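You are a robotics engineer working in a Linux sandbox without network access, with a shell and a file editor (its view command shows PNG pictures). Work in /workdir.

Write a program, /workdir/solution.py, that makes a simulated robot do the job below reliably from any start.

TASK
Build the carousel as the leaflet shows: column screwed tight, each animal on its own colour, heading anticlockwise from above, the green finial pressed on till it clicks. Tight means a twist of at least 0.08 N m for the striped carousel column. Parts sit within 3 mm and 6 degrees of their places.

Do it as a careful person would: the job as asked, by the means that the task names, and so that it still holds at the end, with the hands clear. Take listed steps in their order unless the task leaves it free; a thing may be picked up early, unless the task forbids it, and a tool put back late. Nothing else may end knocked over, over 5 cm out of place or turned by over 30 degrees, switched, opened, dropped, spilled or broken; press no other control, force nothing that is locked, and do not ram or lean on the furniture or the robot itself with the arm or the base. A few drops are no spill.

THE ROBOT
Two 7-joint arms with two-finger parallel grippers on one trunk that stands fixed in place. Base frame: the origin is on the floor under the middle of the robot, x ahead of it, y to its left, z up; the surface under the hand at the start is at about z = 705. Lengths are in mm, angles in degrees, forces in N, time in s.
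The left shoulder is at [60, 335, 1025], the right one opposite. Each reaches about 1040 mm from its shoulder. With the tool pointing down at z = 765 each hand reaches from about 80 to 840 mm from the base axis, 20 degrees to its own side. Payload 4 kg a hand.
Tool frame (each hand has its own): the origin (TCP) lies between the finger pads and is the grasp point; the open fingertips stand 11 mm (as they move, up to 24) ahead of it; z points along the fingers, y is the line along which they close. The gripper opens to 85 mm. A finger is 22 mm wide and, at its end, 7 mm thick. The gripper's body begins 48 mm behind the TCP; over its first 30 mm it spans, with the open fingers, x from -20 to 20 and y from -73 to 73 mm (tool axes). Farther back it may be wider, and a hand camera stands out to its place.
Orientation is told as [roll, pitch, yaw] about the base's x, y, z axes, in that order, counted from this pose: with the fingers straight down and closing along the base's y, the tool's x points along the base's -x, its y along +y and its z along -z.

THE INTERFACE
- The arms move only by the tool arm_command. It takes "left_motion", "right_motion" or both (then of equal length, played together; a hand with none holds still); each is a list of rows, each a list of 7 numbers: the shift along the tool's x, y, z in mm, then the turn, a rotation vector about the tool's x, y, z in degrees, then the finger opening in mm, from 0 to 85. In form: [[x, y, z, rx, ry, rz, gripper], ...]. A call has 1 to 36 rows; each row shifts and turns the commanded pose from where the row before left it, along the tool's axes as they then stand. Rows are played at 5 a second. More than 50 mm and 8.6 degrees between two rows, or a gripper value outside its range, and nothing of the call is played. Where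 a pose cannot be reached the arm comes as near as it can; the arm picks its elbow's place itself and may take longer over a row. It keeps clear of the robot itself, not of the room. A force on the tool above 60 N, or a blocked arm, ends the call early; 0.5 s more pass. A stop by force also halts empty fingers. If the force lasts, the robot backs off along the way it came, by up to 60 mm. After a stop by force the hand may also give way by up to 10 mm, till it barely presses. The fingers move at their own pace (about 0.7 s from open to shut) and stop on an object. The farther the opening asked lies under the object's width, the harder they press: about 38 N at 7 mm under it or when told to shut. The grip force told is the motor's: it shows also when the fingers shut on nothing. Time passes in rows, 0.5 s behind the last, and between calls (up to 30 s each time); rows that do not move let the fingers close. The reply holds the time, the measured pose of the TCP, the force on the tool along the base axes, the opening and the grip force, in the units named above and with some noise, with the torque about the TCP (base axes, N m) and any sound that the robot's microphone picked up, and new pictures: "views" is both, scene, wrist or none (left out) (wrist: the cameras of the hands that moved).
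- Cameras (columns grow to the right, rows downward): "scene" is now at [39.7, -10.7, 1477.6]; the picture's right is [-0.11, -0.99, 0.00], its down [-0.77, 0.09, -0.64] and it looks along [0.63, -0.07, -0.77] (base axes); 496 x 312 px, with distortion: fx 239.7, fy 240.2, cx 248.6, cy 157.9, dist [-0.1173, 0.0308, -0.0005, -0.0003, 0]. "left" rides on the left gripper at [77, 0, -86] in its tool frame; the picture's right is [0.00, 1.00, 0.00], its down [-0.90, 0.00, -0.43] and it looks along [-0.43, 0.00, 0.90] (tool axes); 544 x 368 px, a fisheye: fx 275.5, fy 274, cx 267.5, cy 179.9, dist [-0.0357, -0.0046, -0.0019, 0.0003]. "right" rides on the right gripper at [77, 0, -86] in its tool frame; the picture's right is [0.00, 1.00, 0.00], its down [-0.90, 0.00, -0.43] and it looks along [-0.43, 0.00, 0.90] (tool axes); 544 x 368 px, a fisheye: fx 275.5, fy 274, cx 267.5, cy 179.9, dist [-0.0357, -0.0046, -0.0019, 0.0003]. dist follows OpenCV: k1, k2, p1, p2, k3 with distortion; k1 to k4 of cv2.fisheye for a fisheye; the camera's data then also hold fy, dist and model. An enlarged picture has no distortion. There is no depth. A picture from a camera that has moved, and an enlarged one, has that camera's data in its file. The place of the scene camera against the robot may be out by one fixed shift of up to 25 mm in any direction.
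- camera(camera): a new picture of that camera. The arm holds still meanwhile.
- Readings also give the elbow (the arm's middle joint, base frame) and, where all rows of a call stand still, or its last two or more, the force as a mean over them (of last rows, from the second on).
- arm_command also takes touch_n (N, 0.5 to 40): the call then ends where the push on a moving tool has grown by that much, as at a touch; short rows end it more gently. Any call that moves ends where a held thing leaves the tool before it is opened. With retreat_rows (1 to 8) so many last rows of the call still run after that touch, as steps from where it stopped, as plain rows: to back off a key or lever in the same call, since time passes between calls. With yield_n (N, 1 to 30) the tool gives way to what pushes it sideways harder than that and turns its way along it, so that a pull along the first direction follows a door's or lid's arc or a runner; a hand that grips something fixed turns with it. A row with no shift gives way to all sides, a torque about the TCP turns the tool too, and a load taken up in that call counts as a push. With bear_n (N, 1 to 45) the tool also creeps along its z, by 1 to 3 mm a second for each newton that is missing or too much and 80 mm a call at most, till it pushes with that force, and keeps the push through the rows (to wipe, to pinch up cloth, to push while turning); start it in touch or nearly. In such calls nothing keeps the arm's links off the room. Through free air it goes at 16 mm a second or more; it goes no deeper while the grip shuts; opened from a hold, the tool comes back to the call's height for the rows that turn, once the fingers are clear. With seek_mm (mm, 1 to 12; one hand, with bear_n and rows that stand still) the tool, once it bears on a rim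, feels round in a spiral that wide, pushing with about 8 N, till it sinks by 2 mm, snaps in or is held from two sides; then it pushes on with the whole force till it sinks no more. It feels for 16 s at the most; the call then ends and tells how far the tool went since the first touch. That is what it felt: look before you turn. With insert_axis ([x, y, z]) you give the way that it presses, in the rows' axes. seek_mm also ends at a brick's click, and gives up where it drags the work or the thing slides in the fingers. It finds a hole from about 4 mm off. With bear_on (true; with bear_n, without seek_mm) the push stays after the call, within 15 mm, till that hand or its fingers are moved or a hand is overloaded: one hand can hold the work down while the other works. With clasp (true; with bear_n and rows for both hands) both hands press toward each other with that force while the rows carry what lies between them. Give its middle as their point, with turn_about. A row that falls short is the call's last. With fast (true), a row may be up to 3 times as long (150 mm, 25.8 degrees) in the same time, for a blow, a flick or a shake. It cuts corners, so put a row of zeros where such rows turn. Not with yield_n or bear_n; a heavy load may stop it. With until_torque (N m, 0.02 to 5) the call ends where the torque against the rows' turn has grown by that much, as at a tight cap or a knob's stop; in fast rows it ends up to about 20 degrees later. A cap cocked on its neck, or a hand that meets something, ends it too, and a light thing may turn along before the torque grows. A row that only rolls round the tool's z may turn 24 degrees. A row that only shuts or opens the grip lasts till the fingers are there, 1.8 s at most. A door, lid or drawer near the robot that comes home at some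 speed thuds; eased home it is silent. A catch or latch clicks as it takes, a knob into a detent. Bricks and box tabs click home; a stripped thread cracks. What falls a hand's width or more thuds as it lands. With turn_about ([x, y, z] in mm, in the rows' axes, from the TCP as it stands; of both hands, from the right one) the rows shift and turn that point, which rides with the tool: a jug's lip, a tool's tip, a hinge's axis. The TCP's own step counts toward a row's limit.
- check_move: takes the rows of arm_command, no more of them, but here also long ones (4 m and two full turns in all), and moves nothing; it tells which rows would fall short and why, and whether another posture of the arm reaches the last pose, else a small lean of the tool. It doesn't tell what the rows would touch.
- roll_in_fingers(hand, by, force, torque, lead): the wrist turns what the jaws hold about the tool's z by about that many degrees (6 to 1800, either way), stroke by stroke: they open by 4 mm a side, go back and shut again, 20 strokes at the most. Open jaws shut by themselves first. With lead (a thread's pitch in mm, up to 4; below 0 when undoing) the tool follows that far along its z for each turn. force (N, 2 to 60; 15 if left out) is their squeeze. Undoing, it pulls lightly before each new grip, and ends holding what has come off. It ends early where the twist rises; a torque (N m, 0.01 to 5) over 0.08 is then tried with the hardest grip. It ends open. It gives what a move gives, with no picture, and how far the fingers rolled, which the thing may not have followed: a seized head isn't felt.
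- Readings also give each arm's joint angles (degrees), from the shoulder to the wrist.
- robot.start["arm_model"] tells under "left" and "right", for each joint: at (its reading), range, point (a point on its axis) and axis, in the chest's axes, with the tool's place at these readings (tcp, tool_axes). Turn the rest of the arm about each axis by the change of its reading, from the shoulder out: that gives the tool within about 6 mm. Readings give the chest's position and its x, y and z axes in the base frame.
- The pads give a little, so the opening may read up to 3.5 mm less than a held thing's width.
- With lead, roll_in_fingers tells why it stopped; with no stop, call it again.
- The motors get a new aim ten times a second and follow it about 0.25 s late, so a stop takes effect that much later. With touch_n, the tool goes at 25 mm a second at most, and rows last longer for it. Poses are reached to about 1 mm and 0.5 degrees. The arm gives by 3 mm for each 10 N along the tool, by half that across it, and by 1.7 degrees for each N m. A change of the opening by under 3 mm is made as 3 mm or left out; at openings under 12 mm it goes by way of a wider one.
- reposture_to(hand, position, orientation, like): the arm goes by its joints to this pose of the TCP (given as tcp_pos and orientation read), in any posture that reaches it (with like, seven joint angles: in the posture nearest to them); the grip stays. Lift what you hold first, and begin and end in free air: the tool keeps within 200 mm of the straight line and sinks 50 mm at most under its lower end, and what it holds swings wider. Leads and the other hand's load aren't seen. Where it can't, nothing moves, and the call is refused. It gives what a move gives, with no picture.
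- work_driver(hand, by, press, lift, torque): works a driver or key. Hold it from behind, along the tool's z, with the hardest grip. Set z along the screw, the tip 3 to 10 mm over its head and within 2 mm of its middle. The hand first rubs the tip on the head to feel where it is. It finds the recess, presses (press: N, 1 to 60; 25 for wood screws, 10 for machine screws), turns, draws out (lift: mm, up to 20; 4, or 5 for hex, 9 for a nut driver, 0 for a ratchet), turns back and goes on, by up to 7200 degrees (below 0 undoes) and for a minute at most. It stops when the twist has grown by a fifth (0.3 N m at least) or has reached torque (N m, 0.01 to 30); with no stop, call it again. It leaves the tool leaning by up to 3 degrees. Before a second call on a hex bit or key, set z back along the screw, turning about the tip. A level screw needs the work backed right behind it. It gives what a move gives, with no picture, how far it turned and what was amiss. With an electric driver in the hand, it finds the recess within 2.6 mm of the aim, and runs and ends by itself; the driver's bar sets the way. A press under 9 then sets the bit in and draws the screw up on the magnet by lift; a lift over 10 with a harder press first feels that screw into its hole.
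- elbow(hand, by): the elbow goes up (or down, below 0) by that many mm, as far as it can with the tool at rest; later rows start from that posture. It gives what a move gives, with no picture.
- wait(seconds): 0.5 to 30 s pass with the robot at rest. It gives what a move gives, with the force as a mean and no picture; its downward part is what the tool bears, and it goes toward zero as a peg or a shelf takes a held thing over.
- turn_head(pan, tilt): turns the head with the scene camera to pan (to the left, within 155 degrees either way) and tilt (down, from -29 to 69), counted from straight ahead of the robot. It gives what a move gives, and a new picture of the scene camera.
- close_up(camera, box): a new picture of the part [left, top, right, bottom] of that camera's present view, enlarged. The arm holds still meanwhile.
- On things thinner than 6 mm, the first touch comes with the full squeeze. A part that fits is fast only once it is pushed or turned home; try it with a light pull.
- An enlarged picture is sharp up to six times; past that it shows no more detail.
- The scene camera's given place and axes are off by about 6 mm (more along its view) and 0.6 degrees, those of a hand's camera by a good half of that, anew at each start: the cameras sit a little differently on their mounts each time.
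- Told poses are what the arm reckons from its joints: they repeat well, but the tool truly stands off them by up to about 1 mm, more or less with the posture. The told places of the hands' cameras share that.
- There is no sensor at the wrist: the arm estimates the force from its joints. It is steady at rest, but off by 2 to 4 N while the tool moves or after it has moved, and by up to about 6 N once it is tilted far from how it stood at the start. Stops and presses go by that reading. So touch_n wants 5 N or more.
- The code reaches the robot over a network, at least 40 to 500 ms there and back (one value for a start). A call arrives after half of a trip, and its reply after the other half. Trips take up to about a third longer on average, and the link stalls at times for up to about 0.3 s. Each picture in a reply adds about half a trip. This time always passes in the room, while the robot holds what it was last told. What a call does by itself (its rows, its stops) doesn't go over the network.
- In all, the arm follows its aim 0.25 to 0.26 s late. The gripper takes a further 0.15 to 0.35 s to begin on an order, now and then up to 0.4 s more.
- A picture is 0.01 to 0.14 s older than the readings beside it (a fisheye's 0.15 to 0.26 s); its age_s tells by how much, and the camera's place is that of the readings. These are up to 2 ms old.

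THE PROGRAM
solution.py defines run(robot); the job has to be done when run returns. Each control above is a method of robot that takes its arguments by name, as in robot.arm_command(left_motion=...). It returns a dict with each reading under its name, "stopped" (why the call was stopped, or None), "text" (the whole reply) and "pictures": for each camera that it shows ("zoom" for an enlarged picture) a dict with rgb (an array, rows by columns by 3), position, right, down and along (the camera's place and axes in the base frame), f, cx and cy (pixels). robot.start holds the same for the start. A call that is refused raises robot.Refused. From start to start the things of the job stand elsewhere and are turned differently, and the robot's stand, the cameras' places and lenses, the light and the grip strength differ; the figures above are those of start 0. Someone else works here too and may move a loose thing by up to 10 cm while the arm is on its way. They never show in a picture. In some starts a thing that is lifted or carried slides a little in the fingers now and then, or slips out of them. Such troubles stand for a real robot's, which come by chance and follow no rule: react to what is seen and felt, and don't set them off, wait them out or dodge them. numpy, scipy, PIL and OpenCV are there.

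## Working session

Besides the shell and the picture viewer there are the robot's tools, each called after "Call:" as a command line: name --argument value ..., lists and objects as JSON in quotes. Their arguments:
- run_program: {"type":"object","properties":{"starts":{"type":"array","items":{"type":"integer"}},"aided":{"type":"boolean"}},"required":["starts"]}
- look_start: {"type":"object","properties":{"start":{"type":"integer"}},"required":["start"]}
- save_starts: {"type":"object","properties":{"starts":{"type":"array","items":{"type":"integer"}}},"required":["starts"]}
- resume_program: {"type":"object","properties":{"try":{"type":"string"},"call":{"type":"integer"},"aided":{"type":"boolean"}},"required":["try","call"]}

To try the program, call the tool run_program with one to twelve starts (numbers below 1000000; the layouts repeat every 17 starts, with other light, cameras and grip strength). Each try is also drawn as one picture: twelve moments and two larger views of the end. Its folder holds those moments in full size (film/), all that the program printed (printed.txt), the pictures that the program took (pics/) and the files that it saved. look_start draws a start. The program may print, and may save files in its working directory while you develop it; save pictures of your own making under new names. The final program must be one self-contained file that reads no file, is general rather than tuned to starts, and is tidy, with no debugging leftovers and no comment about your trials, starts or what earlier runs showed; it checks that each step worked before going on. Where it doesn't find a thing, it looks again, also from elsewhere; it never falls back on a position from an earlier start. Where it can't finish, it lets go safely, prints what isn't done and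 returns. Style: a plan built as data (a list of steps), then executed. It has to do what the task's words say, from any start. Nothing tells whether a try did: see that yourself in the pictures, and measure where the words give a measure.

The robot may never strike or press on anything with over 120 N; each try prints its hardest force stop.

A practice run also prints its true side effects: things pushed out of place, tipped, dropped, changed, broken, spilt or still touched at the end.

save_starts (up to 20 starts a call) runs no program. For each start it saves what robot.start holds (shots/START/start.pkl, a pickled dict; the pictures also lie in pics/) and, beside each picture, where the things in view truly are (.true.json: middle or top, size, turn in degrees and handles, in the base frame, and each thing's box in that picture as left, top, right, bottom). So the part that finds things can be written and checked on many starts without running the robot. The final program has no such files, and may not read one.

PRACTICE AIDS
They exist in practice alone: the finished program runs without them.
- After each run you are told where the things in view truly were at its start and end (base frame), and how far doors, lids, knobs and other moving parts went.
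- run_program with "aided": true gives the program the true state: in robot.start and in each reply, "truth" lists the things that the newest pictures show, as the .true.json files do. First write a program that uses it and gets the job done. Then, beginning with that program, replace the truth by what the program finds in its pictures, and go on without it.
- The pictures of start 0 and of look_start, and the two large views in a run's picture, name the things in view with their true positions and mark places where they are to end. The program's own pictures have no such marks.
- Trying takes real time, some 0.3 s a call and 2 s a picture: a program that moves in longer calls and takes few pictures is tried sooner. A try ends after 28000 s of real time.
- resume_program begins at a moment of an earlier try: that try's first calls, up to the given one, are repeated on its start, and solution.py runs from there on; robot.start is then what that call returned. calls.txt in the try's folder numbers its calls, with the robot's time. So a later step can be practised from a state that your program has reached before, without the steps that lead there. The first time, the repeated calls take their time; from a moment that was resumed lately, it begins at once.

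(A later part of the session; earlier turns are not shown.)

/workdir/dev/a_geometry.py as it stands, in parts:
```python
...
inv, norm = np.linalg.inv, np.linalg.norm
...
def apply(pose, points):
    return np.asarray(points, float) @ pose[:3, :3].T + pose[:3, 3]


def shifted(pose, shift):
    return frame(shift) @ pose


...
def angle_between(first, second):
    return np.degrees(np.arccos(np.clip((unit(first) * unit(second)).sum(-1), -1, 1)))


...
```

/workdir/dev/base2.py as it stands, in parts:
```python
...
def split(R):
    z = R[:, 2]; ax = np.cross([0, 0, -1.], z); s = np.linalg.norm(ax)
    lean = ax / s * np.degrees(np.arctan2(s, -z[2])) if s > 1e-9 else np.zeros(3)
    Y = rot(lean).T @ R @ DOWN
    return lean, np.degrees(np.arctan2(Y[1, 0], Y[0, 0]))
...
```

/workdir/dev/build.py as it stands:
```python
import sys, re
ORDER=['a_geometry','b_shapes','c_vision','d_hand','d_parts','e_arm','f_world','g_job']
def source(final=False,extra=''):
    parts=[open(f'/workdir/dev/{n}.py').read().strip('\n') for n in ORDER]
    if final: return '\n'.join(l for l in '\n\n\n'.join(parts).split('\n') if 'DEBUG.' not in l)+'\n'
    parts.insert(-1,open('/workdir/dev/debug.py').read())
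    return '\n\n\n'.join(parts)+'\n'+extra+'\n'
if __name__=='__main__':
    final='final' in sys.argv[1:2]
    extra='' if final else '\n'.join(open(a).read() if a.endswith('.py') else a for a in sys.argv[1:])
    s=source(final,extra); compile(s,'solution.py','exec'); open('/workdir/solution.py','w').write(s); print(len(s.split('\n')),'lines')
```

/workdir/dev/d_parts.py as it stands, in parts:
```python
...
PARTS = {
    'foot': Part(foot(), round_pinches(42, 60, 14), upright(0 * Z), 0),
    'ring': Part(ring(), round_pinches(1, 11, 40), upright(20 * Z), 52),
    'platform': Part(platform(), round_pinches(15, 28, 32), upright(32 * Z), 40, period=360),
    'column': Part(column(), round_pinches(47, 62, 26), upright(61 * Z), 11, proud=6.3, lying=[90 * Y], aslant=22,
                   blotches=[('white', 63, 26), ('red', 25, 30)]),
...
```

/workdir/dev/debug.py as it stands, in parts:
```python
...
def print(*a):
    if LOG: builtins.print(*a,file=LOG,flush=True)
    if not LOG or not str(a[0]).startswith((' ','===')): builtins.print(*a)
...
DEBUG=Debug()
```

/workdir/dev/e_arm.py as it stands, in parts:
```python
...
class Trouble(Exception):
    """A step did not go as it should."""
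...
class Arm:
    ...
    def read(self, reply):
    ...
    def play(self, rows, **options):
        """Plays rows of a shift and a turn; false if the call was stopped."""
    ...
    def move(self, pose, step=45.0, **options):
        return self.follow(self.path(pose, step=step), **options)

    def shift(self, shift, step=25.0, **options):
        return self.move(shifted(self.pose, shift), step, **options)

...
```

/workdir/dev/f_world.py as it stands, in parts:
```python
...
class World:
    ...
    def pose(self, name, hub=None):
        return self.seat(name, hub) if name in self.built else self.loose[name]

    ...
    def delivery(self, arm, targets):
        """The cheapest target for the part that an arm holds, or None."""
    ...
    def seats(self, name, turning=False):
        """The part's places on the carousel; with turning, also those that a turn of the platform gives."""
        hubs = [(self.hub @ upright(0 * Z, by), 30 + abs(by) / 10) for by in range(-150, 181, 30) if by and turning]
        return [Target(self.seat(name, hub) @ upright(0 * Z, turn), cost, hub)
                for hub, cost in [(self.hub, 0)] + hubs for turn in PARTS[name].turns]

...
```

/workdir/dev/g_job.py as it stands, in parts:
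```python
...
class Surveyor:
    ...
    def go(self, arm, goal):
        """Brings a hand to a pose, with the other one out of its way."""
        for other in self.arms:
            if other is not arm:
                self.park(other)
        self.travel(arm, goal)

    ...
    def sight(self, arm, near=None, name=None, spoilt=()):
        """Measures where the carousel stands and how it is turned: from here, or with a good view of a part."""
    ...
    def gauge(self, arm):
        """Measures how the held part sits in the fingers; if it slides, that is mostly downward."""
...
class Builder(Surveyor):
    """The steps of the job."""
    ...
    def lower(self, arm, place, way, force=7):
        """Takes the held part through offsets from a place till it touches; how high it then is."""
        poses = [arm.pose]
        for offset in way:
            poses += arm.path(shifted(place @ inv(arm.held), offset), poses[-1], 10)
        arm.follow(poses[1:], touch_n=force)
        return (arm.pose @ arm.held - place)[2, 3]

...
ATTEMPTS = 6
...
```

View /workdir/runs/017_start9/film.png

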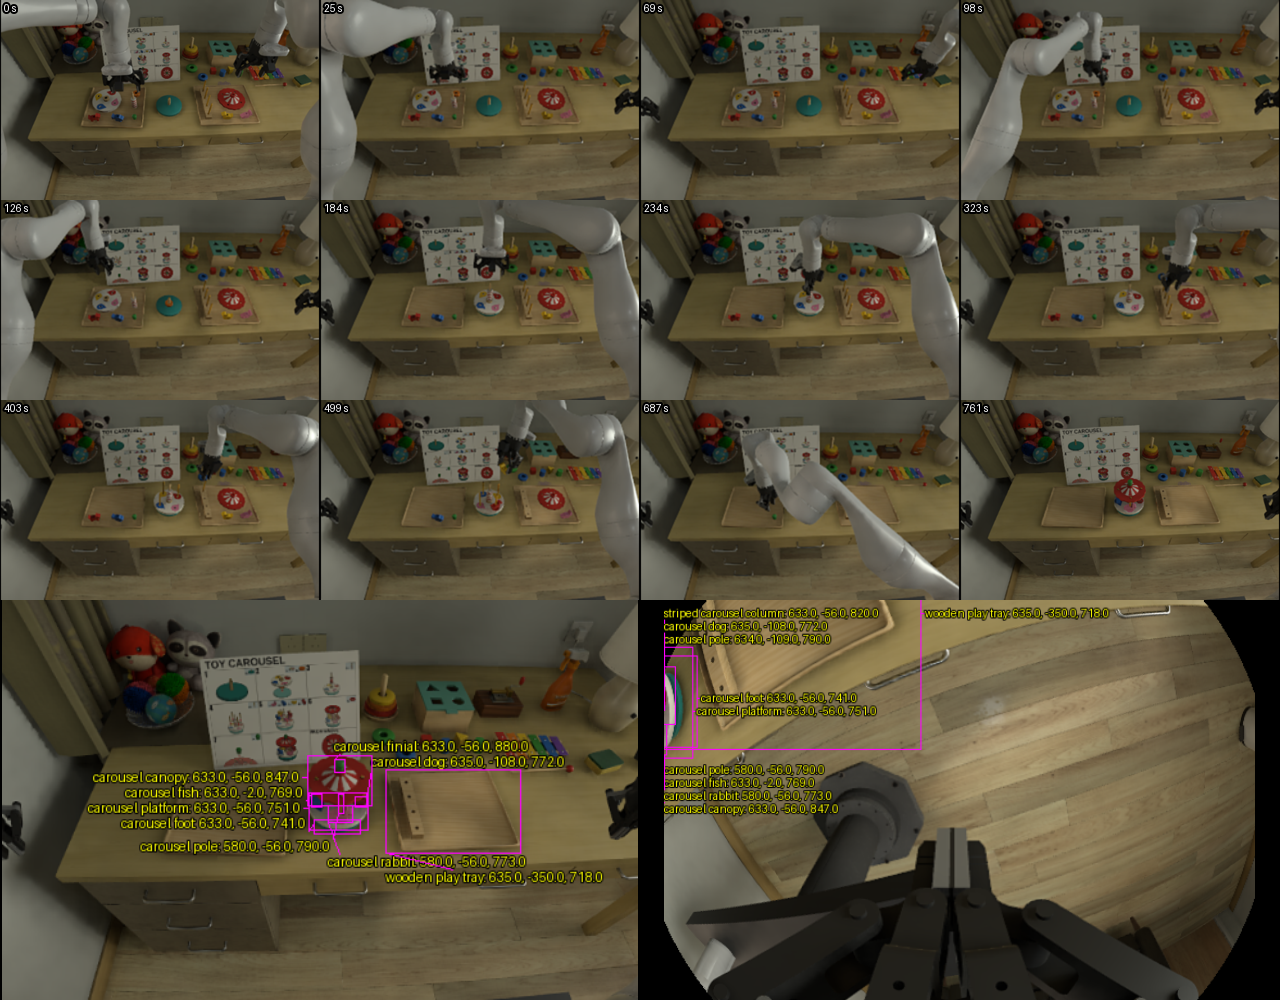

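```bash
cd /workdir/runs; sed -n '/STEP 20/,/STEP 22/p' 017_start9/log.txt | grep -vE "canopy seated|in hand" | cut -c1-135 | awk 'NR>7' | grep -vE "^   #.* (r|l) [0-9]{2} "; sed -n '/STEP 11/,/STEP 12/p' 017_start0/log.txt | grep -E "FIT dog|MOVE|LOWERED|^the" | cut -c1-140
```

```text
   #435 t692 r 6 (560.1,115.3,738.4) y-120 l1 F(-0,-0,-1) M-0.12 o36.0 q68,37 touch_n=9
   #436 t694 r 1 (560.1,115.5,739.7) y-120 l1 F(-0,-1,2) M-0.21 o22.8 q68,37
   #437 t695 r 3 (560.1,115.3,774.6) y-120 l1 F(-1,0,-1) M0.02 o22.8 q71,36
   #440 t701 r 9 (633.0,-54.9,925.1) y-150 l0 F(-1,-0,-0) M-0.07 o22.8 q86,23
 FIT finial held [142] (632.9,-54.6,896.6) y-29.6 t(-1.0,1.7) 0.87 118  T d(0.3,0.6,0.2) y-123 t1
   #442 t703 r 5 (632.8,-55.1,901.4) y-150 l2 F(-1,-1,0) M-0.05 o22.8 q79,24 touch_n=7 stopped in row 5 (right hand): the force on the 
 LOWERED finial height 2.7 [0.41 0.54]
   #443 t704 r 1 (633.1,-55.7,925.9) y-150 l2 F(-1,1,-1) M-0.08 o22.8 q82,23
   #444 t706 r 9 (618.3,-60.7,1026.2) y-150 l2 F(-0,1,-1) M0.19 o22.4 q95,20
   #446 t709 r 9 (632.0,-55.9,924.7) y-150 l2 F(-0,0,-0) M-0.21 o22.4 q82,24
 FIT finial held [144] (632.3,-55.7,896.9) y-29.7 t(-1.8,2.6) 0.93 110  T d(-0.1,0.7,0.4) y-122 t3
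   #448 t712 r 5 (631.9,-55.9,901.7) y-150 l5 F(-0,1,-0) M-0.08 o22.4 q74,27 touch_n=7 stopped in row 5 (right hand): the force on the 
 LOWERED finial height 3.7 [0.31 0.06]
   #449 t712 r 1 (631.6,-56.3,925.1) y-150 l5 F(-0,0,-1) M-0.17 o22.4 q76,26
   #450 t715 r 9 (609.4,-66.8,1025.1) y-150 l5 F(-0,-0,-1) M-0.01 o22.4 q88,23
   #452 t718 r 9 (633.6,-55.7,924.4) y-150 l6 F(-1,-1,-1) M0.07 o22.4 q76,26
 FIT finial held [146] (634.4,-55.3,896.4) y-29.7 t(-1.6,2.5) 0.93 109  T d(-0.0,0.1,1.0) y-121 t3
   #454 t720 r 5 (633.0,-55.3,902.5) y-150 l8 F(-0,-1,-1) M0.01 o22.4 q68,28 touch_n=7 stopped in row 5 (right hand): the force on the 
 LOWERED finial height 4.3 [1.77 0.58]
   #455 t721 r 1 (632.5,-56.0,925.0) y-150 l8 F(-1,-2,-2) M-0.12 o22.4 q71,27
   #456 t723 r 9 (601.1,-72.2,1023.6) y-150 l9 F(0,-0,-0) M-0.05 o22.4 q80,25
   #458 t726 r 9 (631.9,-54.0,924.7) y-150 l9 F(-1,0,-1) M-0.12 o22.4 q70,27
 FIT finial held [148] (633.1,-53.2,896.9) y-29.8 t(-1.0,1.7) 0.86 99  T d(-0.5,0.0,0.5) y-121 t2
   #460 t728 r 5 (631.0,-53.8,903.2) y-150 l11 F(-1,-1,-0) M-0.01 o22.4 q64,30 touch_n=7 stopped in row 5 (right hand): the force on th
 LOWERED finial height 5.1 [-0.12  2.35]
   #461 t729 r 1 (631.7,-54.2,923.7) y-150 l11 F(-1,-1,-2) M-0.1 o22.4 q67,28
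   #462 t732 r 9 (595.6,-75.2,1022.9) y-150 l11 F(-1,-0,-2) M-0.06 o22.4 q76,26
   #464 t734 r 9 (629.8,-57.1,924.6) y-150 l11 F(-2,0,-1) M-0.04 o22.4 q66,28
 FIT finial held [150] (631.7,-55.8,896.8) y-30.1 t(-0.4,0.2) 0.86 96  T d(-0.3,0.3,0.4) y-121 t1
   #466 t737 r 5 (630.9,-56.2,896.3) y-150 l11 F(-4,-2,4) M-0.06 o22.4 q63,30 touch_n=7
 LOWERED finial height -1.8 [-0.25  0.08]
   #467 t738 r 1 (630.9,-56.2,896.3) y-150 l11 F(-4,-2,4) M-0.05 o22.4 q63,30
   #468 t739 r 1 (630.7,-56.4,896.3) y-150 l11 F(-2,-0,-1) M-0.04 o32.8 q63,30
   #469 t740 r 2 (631.4,-56.0,927.4) y-150 l11 F(-1,-0,-3) M-0.03 o32.8 q66,28
 FIT finial seated [152] (632.4,-55.0,867.7) y-89.8 t(0.5,-0.6) 0.94 135  T d(-0.8,-0.1,-0.7) y-120 t0
=== STEP 21 the finial pressed home call 471 t 740 cpu 72
   #474 t747 r 8 (633.2,-55.6,937.6) y-150 l0 F(1,0,-1) M-0.12 o0.0 q87,21
   #475 t749 r 5 (634.1,-54.6,918.7) y-150 l0 F(-0,1,0) M0.04 o0.0 q85,21 touch_n=6 stopped in row 5 (right hand): the force on the too
   #476 t750 r 1 (634.3,-54.7,918.6) y-150 l0 F(-1,1,2) M0.04 o0.0 q84,21
   #477 t750 r 1 (633.8,-54.6,918.5) y-150 l0 F(-0,0,4) M0.05 o0.0 q84,21
   #478 t751 r 1 (634.3,-54.5,918.4) y-150 l0 F(-1,-0,5) M0.03 o0.0 q84,21
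   #479 t752 r 1 (634.1,-54.5,918.3) y-150 l0 F(-1,-0,8) M0.03 o0.0 q84,21
   #480 t753 r 1 (634.0,-54.3,918.2) y-150 l0 F(-1,-0,9) M0.04 o0.0 q84,21
   #481 t754 r 1 (634.0,-54.4,918.3) y-150 l0 F(-1,-0,11) M0.08 o0.0 q84,21
   #482 t754 r 1 (634.2,-54.3,918.3) y-150 l0 F(-1,-0,13) M0.08 o0.0 q84,21
   #483 t755 r 1 (634.4,-54.2,917.1) y-150 l0 F(-2,-1,14) M0.1 o0.0 q83,21 heard: snap
   #484 t756 r 2 (633.3,-55.3,951.3) y-150 l0 F(-1,-0,-2) M-0.14 o0.0 q89,19
 FIT finial seated [155] (632.9,-55.0,867.1) y-89.4 t(0.4,-0.5) 0.96 132  T d(-0.2,0.9,0.7) y-120 t0
=== STEP 22 the hands clear call 486 t 756 cpu 73
 MOVE dog left cost 117 width 58 y-171 l30 y-140 l30 turn -90 cpu 45
 MOVE dog left cost 78 width 58 y-171 l30 y-136 l30 turn 0 cpu 48
 FIT dog measured [98] (539.5,330.1,711.3) y-81.2 t(0.1,0.1) 0.98 219  T d(-1.3,0.1,0.3) y-81 t0
 MOVE dog left cost 78 width 58 y-171 l30 y-136 l30 turn 0 cpu 49
 FIT dog hover [99] (539.6,330.0,711.6) y-81.4 t(-0.1,1.6) 0.89 155  T d(-0.6,0.2,0.6) y-81 t0
 FIT dog held [102] (606.8,-54.6,860.1) y-46.3 t(-2.8,2.7) 0.64 87  T d(-0.6,-0.2,-2.9) y-46 t3
 LOWERED dog height -3.1 [-0.68  0.91]
 FIT dog seated [104] (607.9,-52.3,751.8) y-44.8 t(-0.5,0.7) 0.86 128  T d(-0.2,1.3,0.8) y-45 t0
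 FIT dog seated [106] (607.6,-51.9,751.6) y-44.9 t(0.2,0.1) 0.92 187  T d(-0.7,1.4,0.6) y-45 t0
 FIT dog seated [108] (607.5,-52.6,751.4) y-44.5 t(-0.3,0.2) 0.78 149  T d(-0.8,0.9,0.4) y-45 t0
 FIT dog seated [110] (607.3,-52.0,751.9) y-44.4 t(0.4,0.3) 0.84 161  T d(-0.9,1.2,0.9) y-45 t0
the dog on its colour: the dog does not sit right
 MOVE dog right cost 48 width 58 y-134 l10 y-140 l10 turn 0 cpu 53
 FIT dog measured [111] (606.7,-53.5,750.9) y-44.5 t(-0.2,-0.0) 0.8 150  T d(-1.7,-0.1,-0.1) y-45 t0
 MOVE dog right cost 28 width 58 y-135 l0 y-140 l0 turn 0 cpu 54
 FIT dog hover [112] (607.2,-53.2,751.5) y-45.0 t(0.2,-0.1) 0.81 92  T d(-1.2,0.1,0.5) y-45 t0
 FIT dog held [115] (605.7,-50.7,864.2) y-49.9 t(-0.0,0.6) 0.83 150  T d(-0.5,-0.4,1.2) y-50 t0
 LOWERED dog height -0.4 [ 0.9  -0.37]
 FIT dog seated [117] (607.9,-52.4,752.4) y-49.6 t(0.1,0.1) 0.6 67  T d(-0.5,-0.2,1.4) y-50 t0
```

```bash
cd /workdir/dev; cat > x5.py <<'EOF'
def _insert(self, arm):
    world=self.world; name='finial'; part=PARTS[name]
    place=world.delivery(arm, world.seats(name)).pose
    self.sight(arm, shifted(place@inv(arm.held),30*Z))
    print('hub',world.hub[:3,3])
    def tr(kind): return np.array([t for t in DEBUG.truth if t['name'].split()[-1]==kind][0]['centre'])
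    for mode,offs in (('7',[(0,0),(.8,0),(0,.8),(-1.3,0),(0,-1.3)]),('14',[(1.3,0),(0,1.3),(-2,0),(0,-2)]),('seek',[(1.5,0),(0,1.5),(-2.5,0),(0,-2.5)])):
        for off in offs:
            place=world.delivery(arm, world.seats(name)).pose
            self.go(arm, shifted(place@inv(arm.held),25*Z)); self.gauge(arm)
            col=tr('column'); fin=tr('finial'); p=arm.pose@arm.held
            arm.held=inv(arm.pose)@shifted(p,fin-apply(p,part.shape.centre))
            place=world.delivery(arm, world.seats(name)).pose; place[:2,3]=col[:2]; place[2,3]=866.5
            d=off[0]*arm.pose[:3,0]+off[1]*arm.pose[:3,1]; d[2]=0
            goal=shifted(place@inv(arm.held),d+12*Z); arm.move(goal); arm.play(np.zeros((2,6))); arm.move(goal)
            before=(arm.pose@arm.held-place)[:3,3]@arm.pose[:3,:3]
            if mode=='seek':
                self.lower(arm,place,[d+7.5*Z],6)
                r=arm.read(arm.robot.arm_command(**{f'{arm.side}_motion':[[0,0,0,0,0,0,0]]*2},bear_n=8,seek_mm=4,insert_axis=list(map(float,-arm.pose[2,:3]))))
                print('   ',r['stopped'],[l[:200] for l in r['text'].splitlines() if 'seek' in l or 'felt' in l or 'heard' in l or 'sank' in l])
                h=(arm.pose@arm.held-place)[2,3]
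            else: h=self.lower(arm,place,[d+2.5*Z],int(mode))
            print('TRY',mode,off,'actual',before[:2],f'height {h:.1f}','F',arm.force,'lean',round(angle_between(arm.pose[:3,2],-Z)),arm.heard)
            if 'snap' in arm.heard: raise SystemExit
            arm.shift(20*Z)
    raise Trouble('done')
Builder.insert=_insert; ATTEMPTS=1
EOF
python3 resume.py 017_start9 20 x5.py
```

```text
/workdir/runs/017_start9 call 430
```

Call:
resume_program --try "017_start9" --call 430 --aided true

```text
start 9: the program ran to its end; ended at 827 s after 105 calls; force stops 0; side effects: carousel ball is still touched; picture: runs/018_start9/film.png
truly, at the start (base frame, mm): carousel foot middle [632.0, -57.0, 741.0], turned 178.0 degrees; wooden spacer ring middle [716.0, 115.0, 717.0], turned -93.0 degrees; carousel platform middle [674.0, 268.0, 725.0], turned -73.0 degrees; carousel pole middle [560.0, -245.0, 761.0], turned -90.0 degrees; carousel pole middle [610.0, -245.0, 761.0], turned -90.0 degrees; carousel pole middle [660.0, -245.0, 761.0], turned -90.0 degrees; carousel pole middle [710.0, -245.0, 761.0], turned -90.0 degrees; carousel dog middle [558.0, 308.0, 732.0], turned -85.0 degrees; carousel duck middle [547.0, -334.0, 731.0], turned 85.0 degrees; carousel fish middle [555.0, 194.0, 729.0], turned -105.0 degrees; carousel rabbit middle [549.0, -435.0, 733.0], turned -80.0 degrees; carousel canopy middle [665.0, -395.0, 730.0], turned -80.0 degrees; striped carousel column middle [636.0, 120.0, 765.0], turned -93.0 degrees; carousel finial middle [560.0, 116.0, 724.0], turned -93.0 degrees; wooden play tray middle [641.0, 219.0, 712.0], turned -93.0 degrees; wooden play tray middle [635.0, -350.0, 718.0], turned -90.0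 degrees
truly, at the end (base frame, mm): carousel foot middle [631.0, -56.0, 741.0], turned 177.0 degrees; carousel platform middle [631.0, -56.0, 751.0], turned -135.0 degrees; carousel pole middle [632.0, -109.0, 790.0], turned -146.0 degrees; carousel pole middle [684.0, -56.0, 790.0], turned -102.0 degrees; carousel pole middle [631.0, -3.0, 790.0], turned -54.0 degrees; carousel pole middle [578.0, -56.0, 790.0], turned -75.0 degrees; carousel dog middle [632.0, -108.0, 772.0], turned 0.0 degrees; carousel duck middle [684.0, -55.0, 771.0], turned 89.0 degrees; carousel fish middle [631.0, -3.0, 769.0], turned -180.0 degrees; carousel rabbit middle [579.0, -56.0, 773.0], turned -88.0 degrees; carousel canopy middle [631.0, -56.0, 847.0], turned -45.0 degrees; carousel finial middle [632.0, -56.0, 901.0], turned -117.0 degrees; left birch drawer middle [631.0, -56.0, 591.0], slid to 0.0 (shut 0.0, open 304.0); leaflet middle [904.0, 81.0, 838.0], turned -86.0 degrees; wooden play tray middle [635.0, -350.0, 718.0], turned -90.0 degrees; wooden play tray middle [641.0, 219.0, 712.0], turned -93.0 degrees
truly, parts that move: top grey drawer slides from 0 (shut) to 296 (open) mm: 0 at the start, 0 to 0 on the way, 0 at the end; left birch drawer slides from 0 (shut) to 304 (open) mm: 0 at the start, 0 to 0 on the way, 0 at the end; middle birch drawer slides from 0 (shut) to 304 (open) mm: 0 at the start, 0 to 0 on the way, 0 at the end
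hub [633.14 -54.81 704.82]
TRY 7 (0, 0) actual [1.03 1.  ] height 2.7 F [ 0.9  0.9 -0.1] lean 2 
TRY 7 (0.8, 0) actual [1.19 0.59] height 1.9 F [ 0.  -0.1 -0.2] lean 2 
TRY 7 (0, 0.8) actual [-0.4   0.72] height 6.8 F [-2.3 -1.1  5.4] lean 2 
TRY 7 (-1.3, 0) actual [-1.18  0.2 ] height 2.7 F [-0.4  0.7 -0.5] lean 2 
TRY 7 (0, -1.3) actual [ 0.62 -1.85] height 2.5 F [-0.2 -0.6 -0.5] lean 3 
TRY 14 (1.3, 0) actual [2.82 0.08] height 8.1 F [ 0.  -0.5  6.4] lean 5 
TRY 14 (0, 1.3) actual [1.14 1.16] height 6.7 F [-1.5  0.   7.2] lean 6 
TRY 14 (-2, 0) actual [-0.85 -0.39] height 2.8 F [-0.8  0.6  0.4] lean 6 
TRY 14 (0, -2) actual [ 0.91 -1.85] height 2.9 F [-0.7 -2.2 -0.9] lean 4 
TRY seek (1.5, 0) actual [ 2.17 -0.2 ] height 2.1 F [-1.3  0.7 -0.2] lean 4 
TRY seek (0, 1.5) actual [0.66 1.29] height 2.5 F [-0.5  0.  -1.1] lean 7 
TRY seek (-2.5, 0) actual [1.52 0.12] height 2.1 F [ 0.5  0.4 -0.3] lean 24 
TRY seek (0, -2.5) actual [ 4.56 -2.58] height 1.3 F [-0.3 -0.3 -0.5] lean 24 
the finial on the spindle: done
Not done: the finial on the spindle; the finial pressed home
```

```bash
cd /workdir/runs; grep -h -B2 "LOWERED column" 01[67]*/log.txt | cut -c1-150; grep -h "column seated" 01[67]*/log.txt | cut -c1-120;  sed -n '/STEP 11/,/dog seated/p' 017_start0/log.txt | grep -vE "MOVE" | cut -c1-128 | sed -n '2,40p'
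```

```text
  in hand change (-0.6,-0.0,-1.3) (-0.3,-0.4,0.0)
   #98 t167 l 4 (633.8,-57.3,835.7) y151 l0 F(1,-1,-1) M-0.13 o25.6 q81,-6 touch_n=7
 LOWERED column height -3.8 [ 0.12 -0.35]
--
  in hand change (-0.8,-0.2,-1.5) (-0.5,-0.4,0.0)
   #110 t181 l 5 (645.2,-19.7,833.7) y150 l1 F(-0,2,0) M0.1 o25.7 q79,-7 touch_n=7
 LOWERED column height -4.7 [-0.28 -0.16]
--
  in hand change (-0.3,0.4,-1.2) (-0.1,-0.6,0.0)
   #99 t169 l 5 (632.9,-56.1,835.0) y151 l0 F(0,-1,0) M-0.21 o25.6 q80,-6 touch_n=7
 LOWERED column height -4.0 [-0.02  0.36]
 FIT column seated [51] (631.3,-56.2,768.1) y-59.8 t(-0.1,-0.2) 0.72 186  T d(0.2,-0.2,-1.4) y-108 t0
 FIT column seated [61] (637.4,-44.8,765.5) y-74.4 t(0.2,0.0) 0.7 188  T d(0.4,0.0,0.0) y-124 t0
 FIT column seated [63] (644.8,-19.0,768.1) y-45.4 t(0.1,0.1) 0.71 182  T d(-1.1,0.9,-1.4) y-105 t0
 FIT column seated [70] (646.1,-18.9,765.1) y-46.2 t(-0.2,0.1) 0.74 201  T d(-0.7,0.2,-0.4) y-106 t0
 FIT column seated [53] (631.5,-56.2,767.4) y-60.0 t(-0.1,-0.1) 0.73 188  T d(-0.6,-0.1,-2.1) y-108 t0
 FIT column seated [60] (632.6,-54.9,765.3) y-60.8 t(-0.1,-0.1) 0.73 198  T d(-0.5,1.2,-0.2) y-108 t0
   #302 t438 r 8 (623.2,-38.8,917.7) y-150 l0 F(1,1,-1) M0.1 o17.6 q82,-10
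 FIT platform seated [95] (646.4,-18.9,737.4) y-49.8 t(-0.0,0.0) 0.94 487  T d(-1.6,0.1,0.4) y-95 t0
 FIT pink pole seated [96] (605.8,-53.2,740.4) y-49.8 t(0.7,-0.0) 0.95 229  T d(-1.2,-0.8,0.4) y-78 t1
   #305 t442 r 7 (606.2,-54.7,879.6) y-150 l0 F(1,-1,1) M-0.13 o20.8 q74,-13
   #306 t443 r 3 (605.2,-53.4,855.5) y-150 l0 F(2,1,-0) M-0.03 o20.8 q70,-14 touch_n=7
   #307 t445 r 1 (605.1,-53.5,855.6) y-150 l0 F(2,1,-1) M-0.04 o8.1 q70,-14
   #308 t449 r 18 (612.5,20.7,855.4) y-150 l0 F(1,1,1) M0.11 o8.1 q76,-15
   #309 t450 r 1 (612.3,20.8,854.4) y-150 l0 F(1,1,0) M0.1 o19.7 q76,-15
   #310 t451 r 2 (611.8,21.1,885.3) y-150 l0 F(1,-0,-0) M-0.01 o19.7 q80,-15
   #311 t453 r 8 (630.2,-25.4,927.1) y-150 l0 F(0,2,0) M-0.01 o19.7 q85,-10
 FIT platform seated [97] (646.0,-19.1,737.5) y-136.2 t(0.0,-0.0) 0.92 460  T d(-1.1,-0.1,0.5) y179 t0
   #313 t459 r 19 (370.2,-519.8,980.7) y160 l0 F(1,2,-1) M-0.01 o19.7 q62,5
   #314 t462 l 13 (553.0,332.0,838.6) y180 l0 F(1,1,-1) M0.08 o36.5 q49,-5
 FIT dog measured [98] (539.5,330.1,711.3) y-81.2 t(0.1,0.1) 0.98 219  T d(-1.3,0.1,0.3) y-81 t0
   #316 t466 l 10 (535.9,328.8,781.0) y-171 l30 F(1,2,0) M-0.04 o71.3 q-18,-25
 FIT dog hover [99] (539.6,330.0,711.6) y-81.4 t(-0.1,1.6) 0.89 155  T d(-0.6,0.2,0.6) y-81 t0
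   #318 t469 l 6 (537.5,328.5,748.0) y-172 l28 F(2,-0,2) M0.11 o71.3 q-19,-25 touch_n=9
   #319 t471 l 1 (537.4,328.7,748.3) y-172 l28 F(1,0,1) M0.05 o58.1 q-19,-25
   #320 t472 l 3 (538.1,329.1,783.8) y-172 l28 F(1,1,-0) M0.03 o58.1 q-13,-25
   #321 t476 l 17 (505.9,-148.7,884.5) y-136 l30 F(0,-0,0) M0.02 o57.5 q83,-90
 FIT platform seated [100] (646.4,-17.6,736.8) y-136.1 t(-0.0,0.4) 0.92 420  T d(-0.5,1.5,-0.2) y179 t0
 FIT red pole seated [101] (608.2,-54.5,739.7) y-136.1 t(0.1,0.3) 0.98 241  T d(-0.5,1.4,-0.3) y164 t0
   #324 t480 l 10 (606.5,-56.7,898.2) y-136 l30 F(1,-0,-0) M0.19 o57.5 q74,-78
 FIT dog held [102] (606.8,-54.6,860.1) y-46.3 t(-2.8,2.7) 0.64 87  T d(-0.6,-0.2,-2.9) y-46 t3
  in hand change (-1.8,-0.8,-1.5) (-2.7,2.9,-0.3)
   #326 t484 l 14 (606.2,-59.3,850.0) y-136 l34 F(1,-1,-1) M0.16 o57.5 q69,-82 touch_n=7 stopped in row 8 (left hand): the force
   #327 t487 l 7 (605.7,-57.6,785.5) y-136 l34 F(1,-2,2) M0.45 o57.5 q64,-84 touch_n=14
 LOWERED dog height -3.1 [-0.68  0.91]
   #328 t488 l 1 (605.7,-57.4,784.7) y-136 l34 F(0,0,0) M0.14 o68.0 q64,-84
   #329 t489 l 2 (605.6,-57.7,818.6) y-136 l34 F(0,-0,-1) M0.13 o68.0 q67,-83
 FIT platform seated [103] (647.4,-16.9,736.4) y-139.7 t(0.0,0.5) 0.89 345  T d(-0.5,1.1,-0.6) y175 t0
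 FIT dog seated [104] (607.9,-52.3,751.8) y-44.8 t(-0.5,0.7) 0.86 128  T d(-0.2,1.3,0.8) y-45 t0
```

```bash
cd /workdir/runs; grep -hE "FIT (dog|duck|fish|rabbit) (held|hover|seated)" 017_start9/log.txt | cut -c1-120; python3 - <<'EOF'
import cv2,glob,numpy as np,re
fs=[glob.glob(f'017_start0/f{n:03d}_*')[0] for n in (99,102,117)]
fs+=[glob.glob(f'017_start9/f{int(n):03d}_*')[0] for n in re.findall(r'FIT (?:dog|fish|rabbit) held \[(\d+)',open('017_start9/log.txt').read())]
ims=[cv2.resize(cv2.imread(f)[70:474,70:474],(420,420)) for f in fs]
cv2.imwrite('/workdir/dev/m.png',np.clip(np.vstack([np.hstack(ims[:3]),np.hstack(ims[3:])])*1.3,0,255))
EOF
```

```text
 FIT dog hover [90] (558.8,309.0,711.6) y-85.1 t(0.1,-0.0) 0.95 161  T d(0.8,0.0,0.6) y-85 t0
 FIT dog held [93] (588.9,-83.0,861.5) y-58.1 t(0.3,0.3) 0.84 112  T d(0.5,0.2,0.4) y-58 t0
 FIT dog seated [95] (589.2,-84.0,752.4) y-59.0 t(0.1,0.0) 0.83 125  T d(0.7,0.2,1.4) y-59 t0
 FIT duck hover [97] (547.1,-334.3,711.8) y85.4 t(0.3,0.1) 0.96 196  T d(0.3,0.8,0.3) y85 t0
 FIT duck held [100] (660.8,-101.1,863.5) y31.3 t(-0.6,-0.3) 0.83 143  T d(-0.3,-0.3,1.0) y31 t1
 FIT duck seated [102] (661.8,-100.0,752.7) y31.6 t(0.4,-0.0) 0.81 153  T d(0.8,-0.5,1.2) y32 t0
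 FIT fish hover [107] (556.1,193.7,711.6) y-105.0 t(-0.5,-0.9) 0.98 176  T d(0.9,-0.1,0.5) y-105 t0
 FIT fish held [110] (632.6,-3.7,862.8) y-178.2 t(-1.0,-0.0) 0.94 143  T d(0.7,-1.4,0.7) y-178 t1
 FIT fish seated [112] (633.0,-2.8,751.7) y-179.1 t(0.1,0.1) 0.85 131  T d(0.1,-0.8,0.6) y-179 t0
 FIT rabbit hover [114] (548.2,-433.9,711.6) y-80.0 t(0.2,0.0) 0.98 184  T d(-0.8,0.9,1.0) y-80 t0
 FIT rabbit held [117] (580.7,-56.1,861.9) y-90.0 t(0.3,0.4) 0.94 148  T d(-1.2,0.6,0.2) y-90 t0
 FIT rabbit seated [119] (580.1,-54.5,752.0) y-89.6 t(-0.1,0.1) 0.79 127  T d(-0.8,1.4,1.3) y-90 t0[ WARN:0@0.056] global loadsave.cpp:1063 imwrite_ Unsupported depth image for selected encoder is fallbacked to CV_8U.
```

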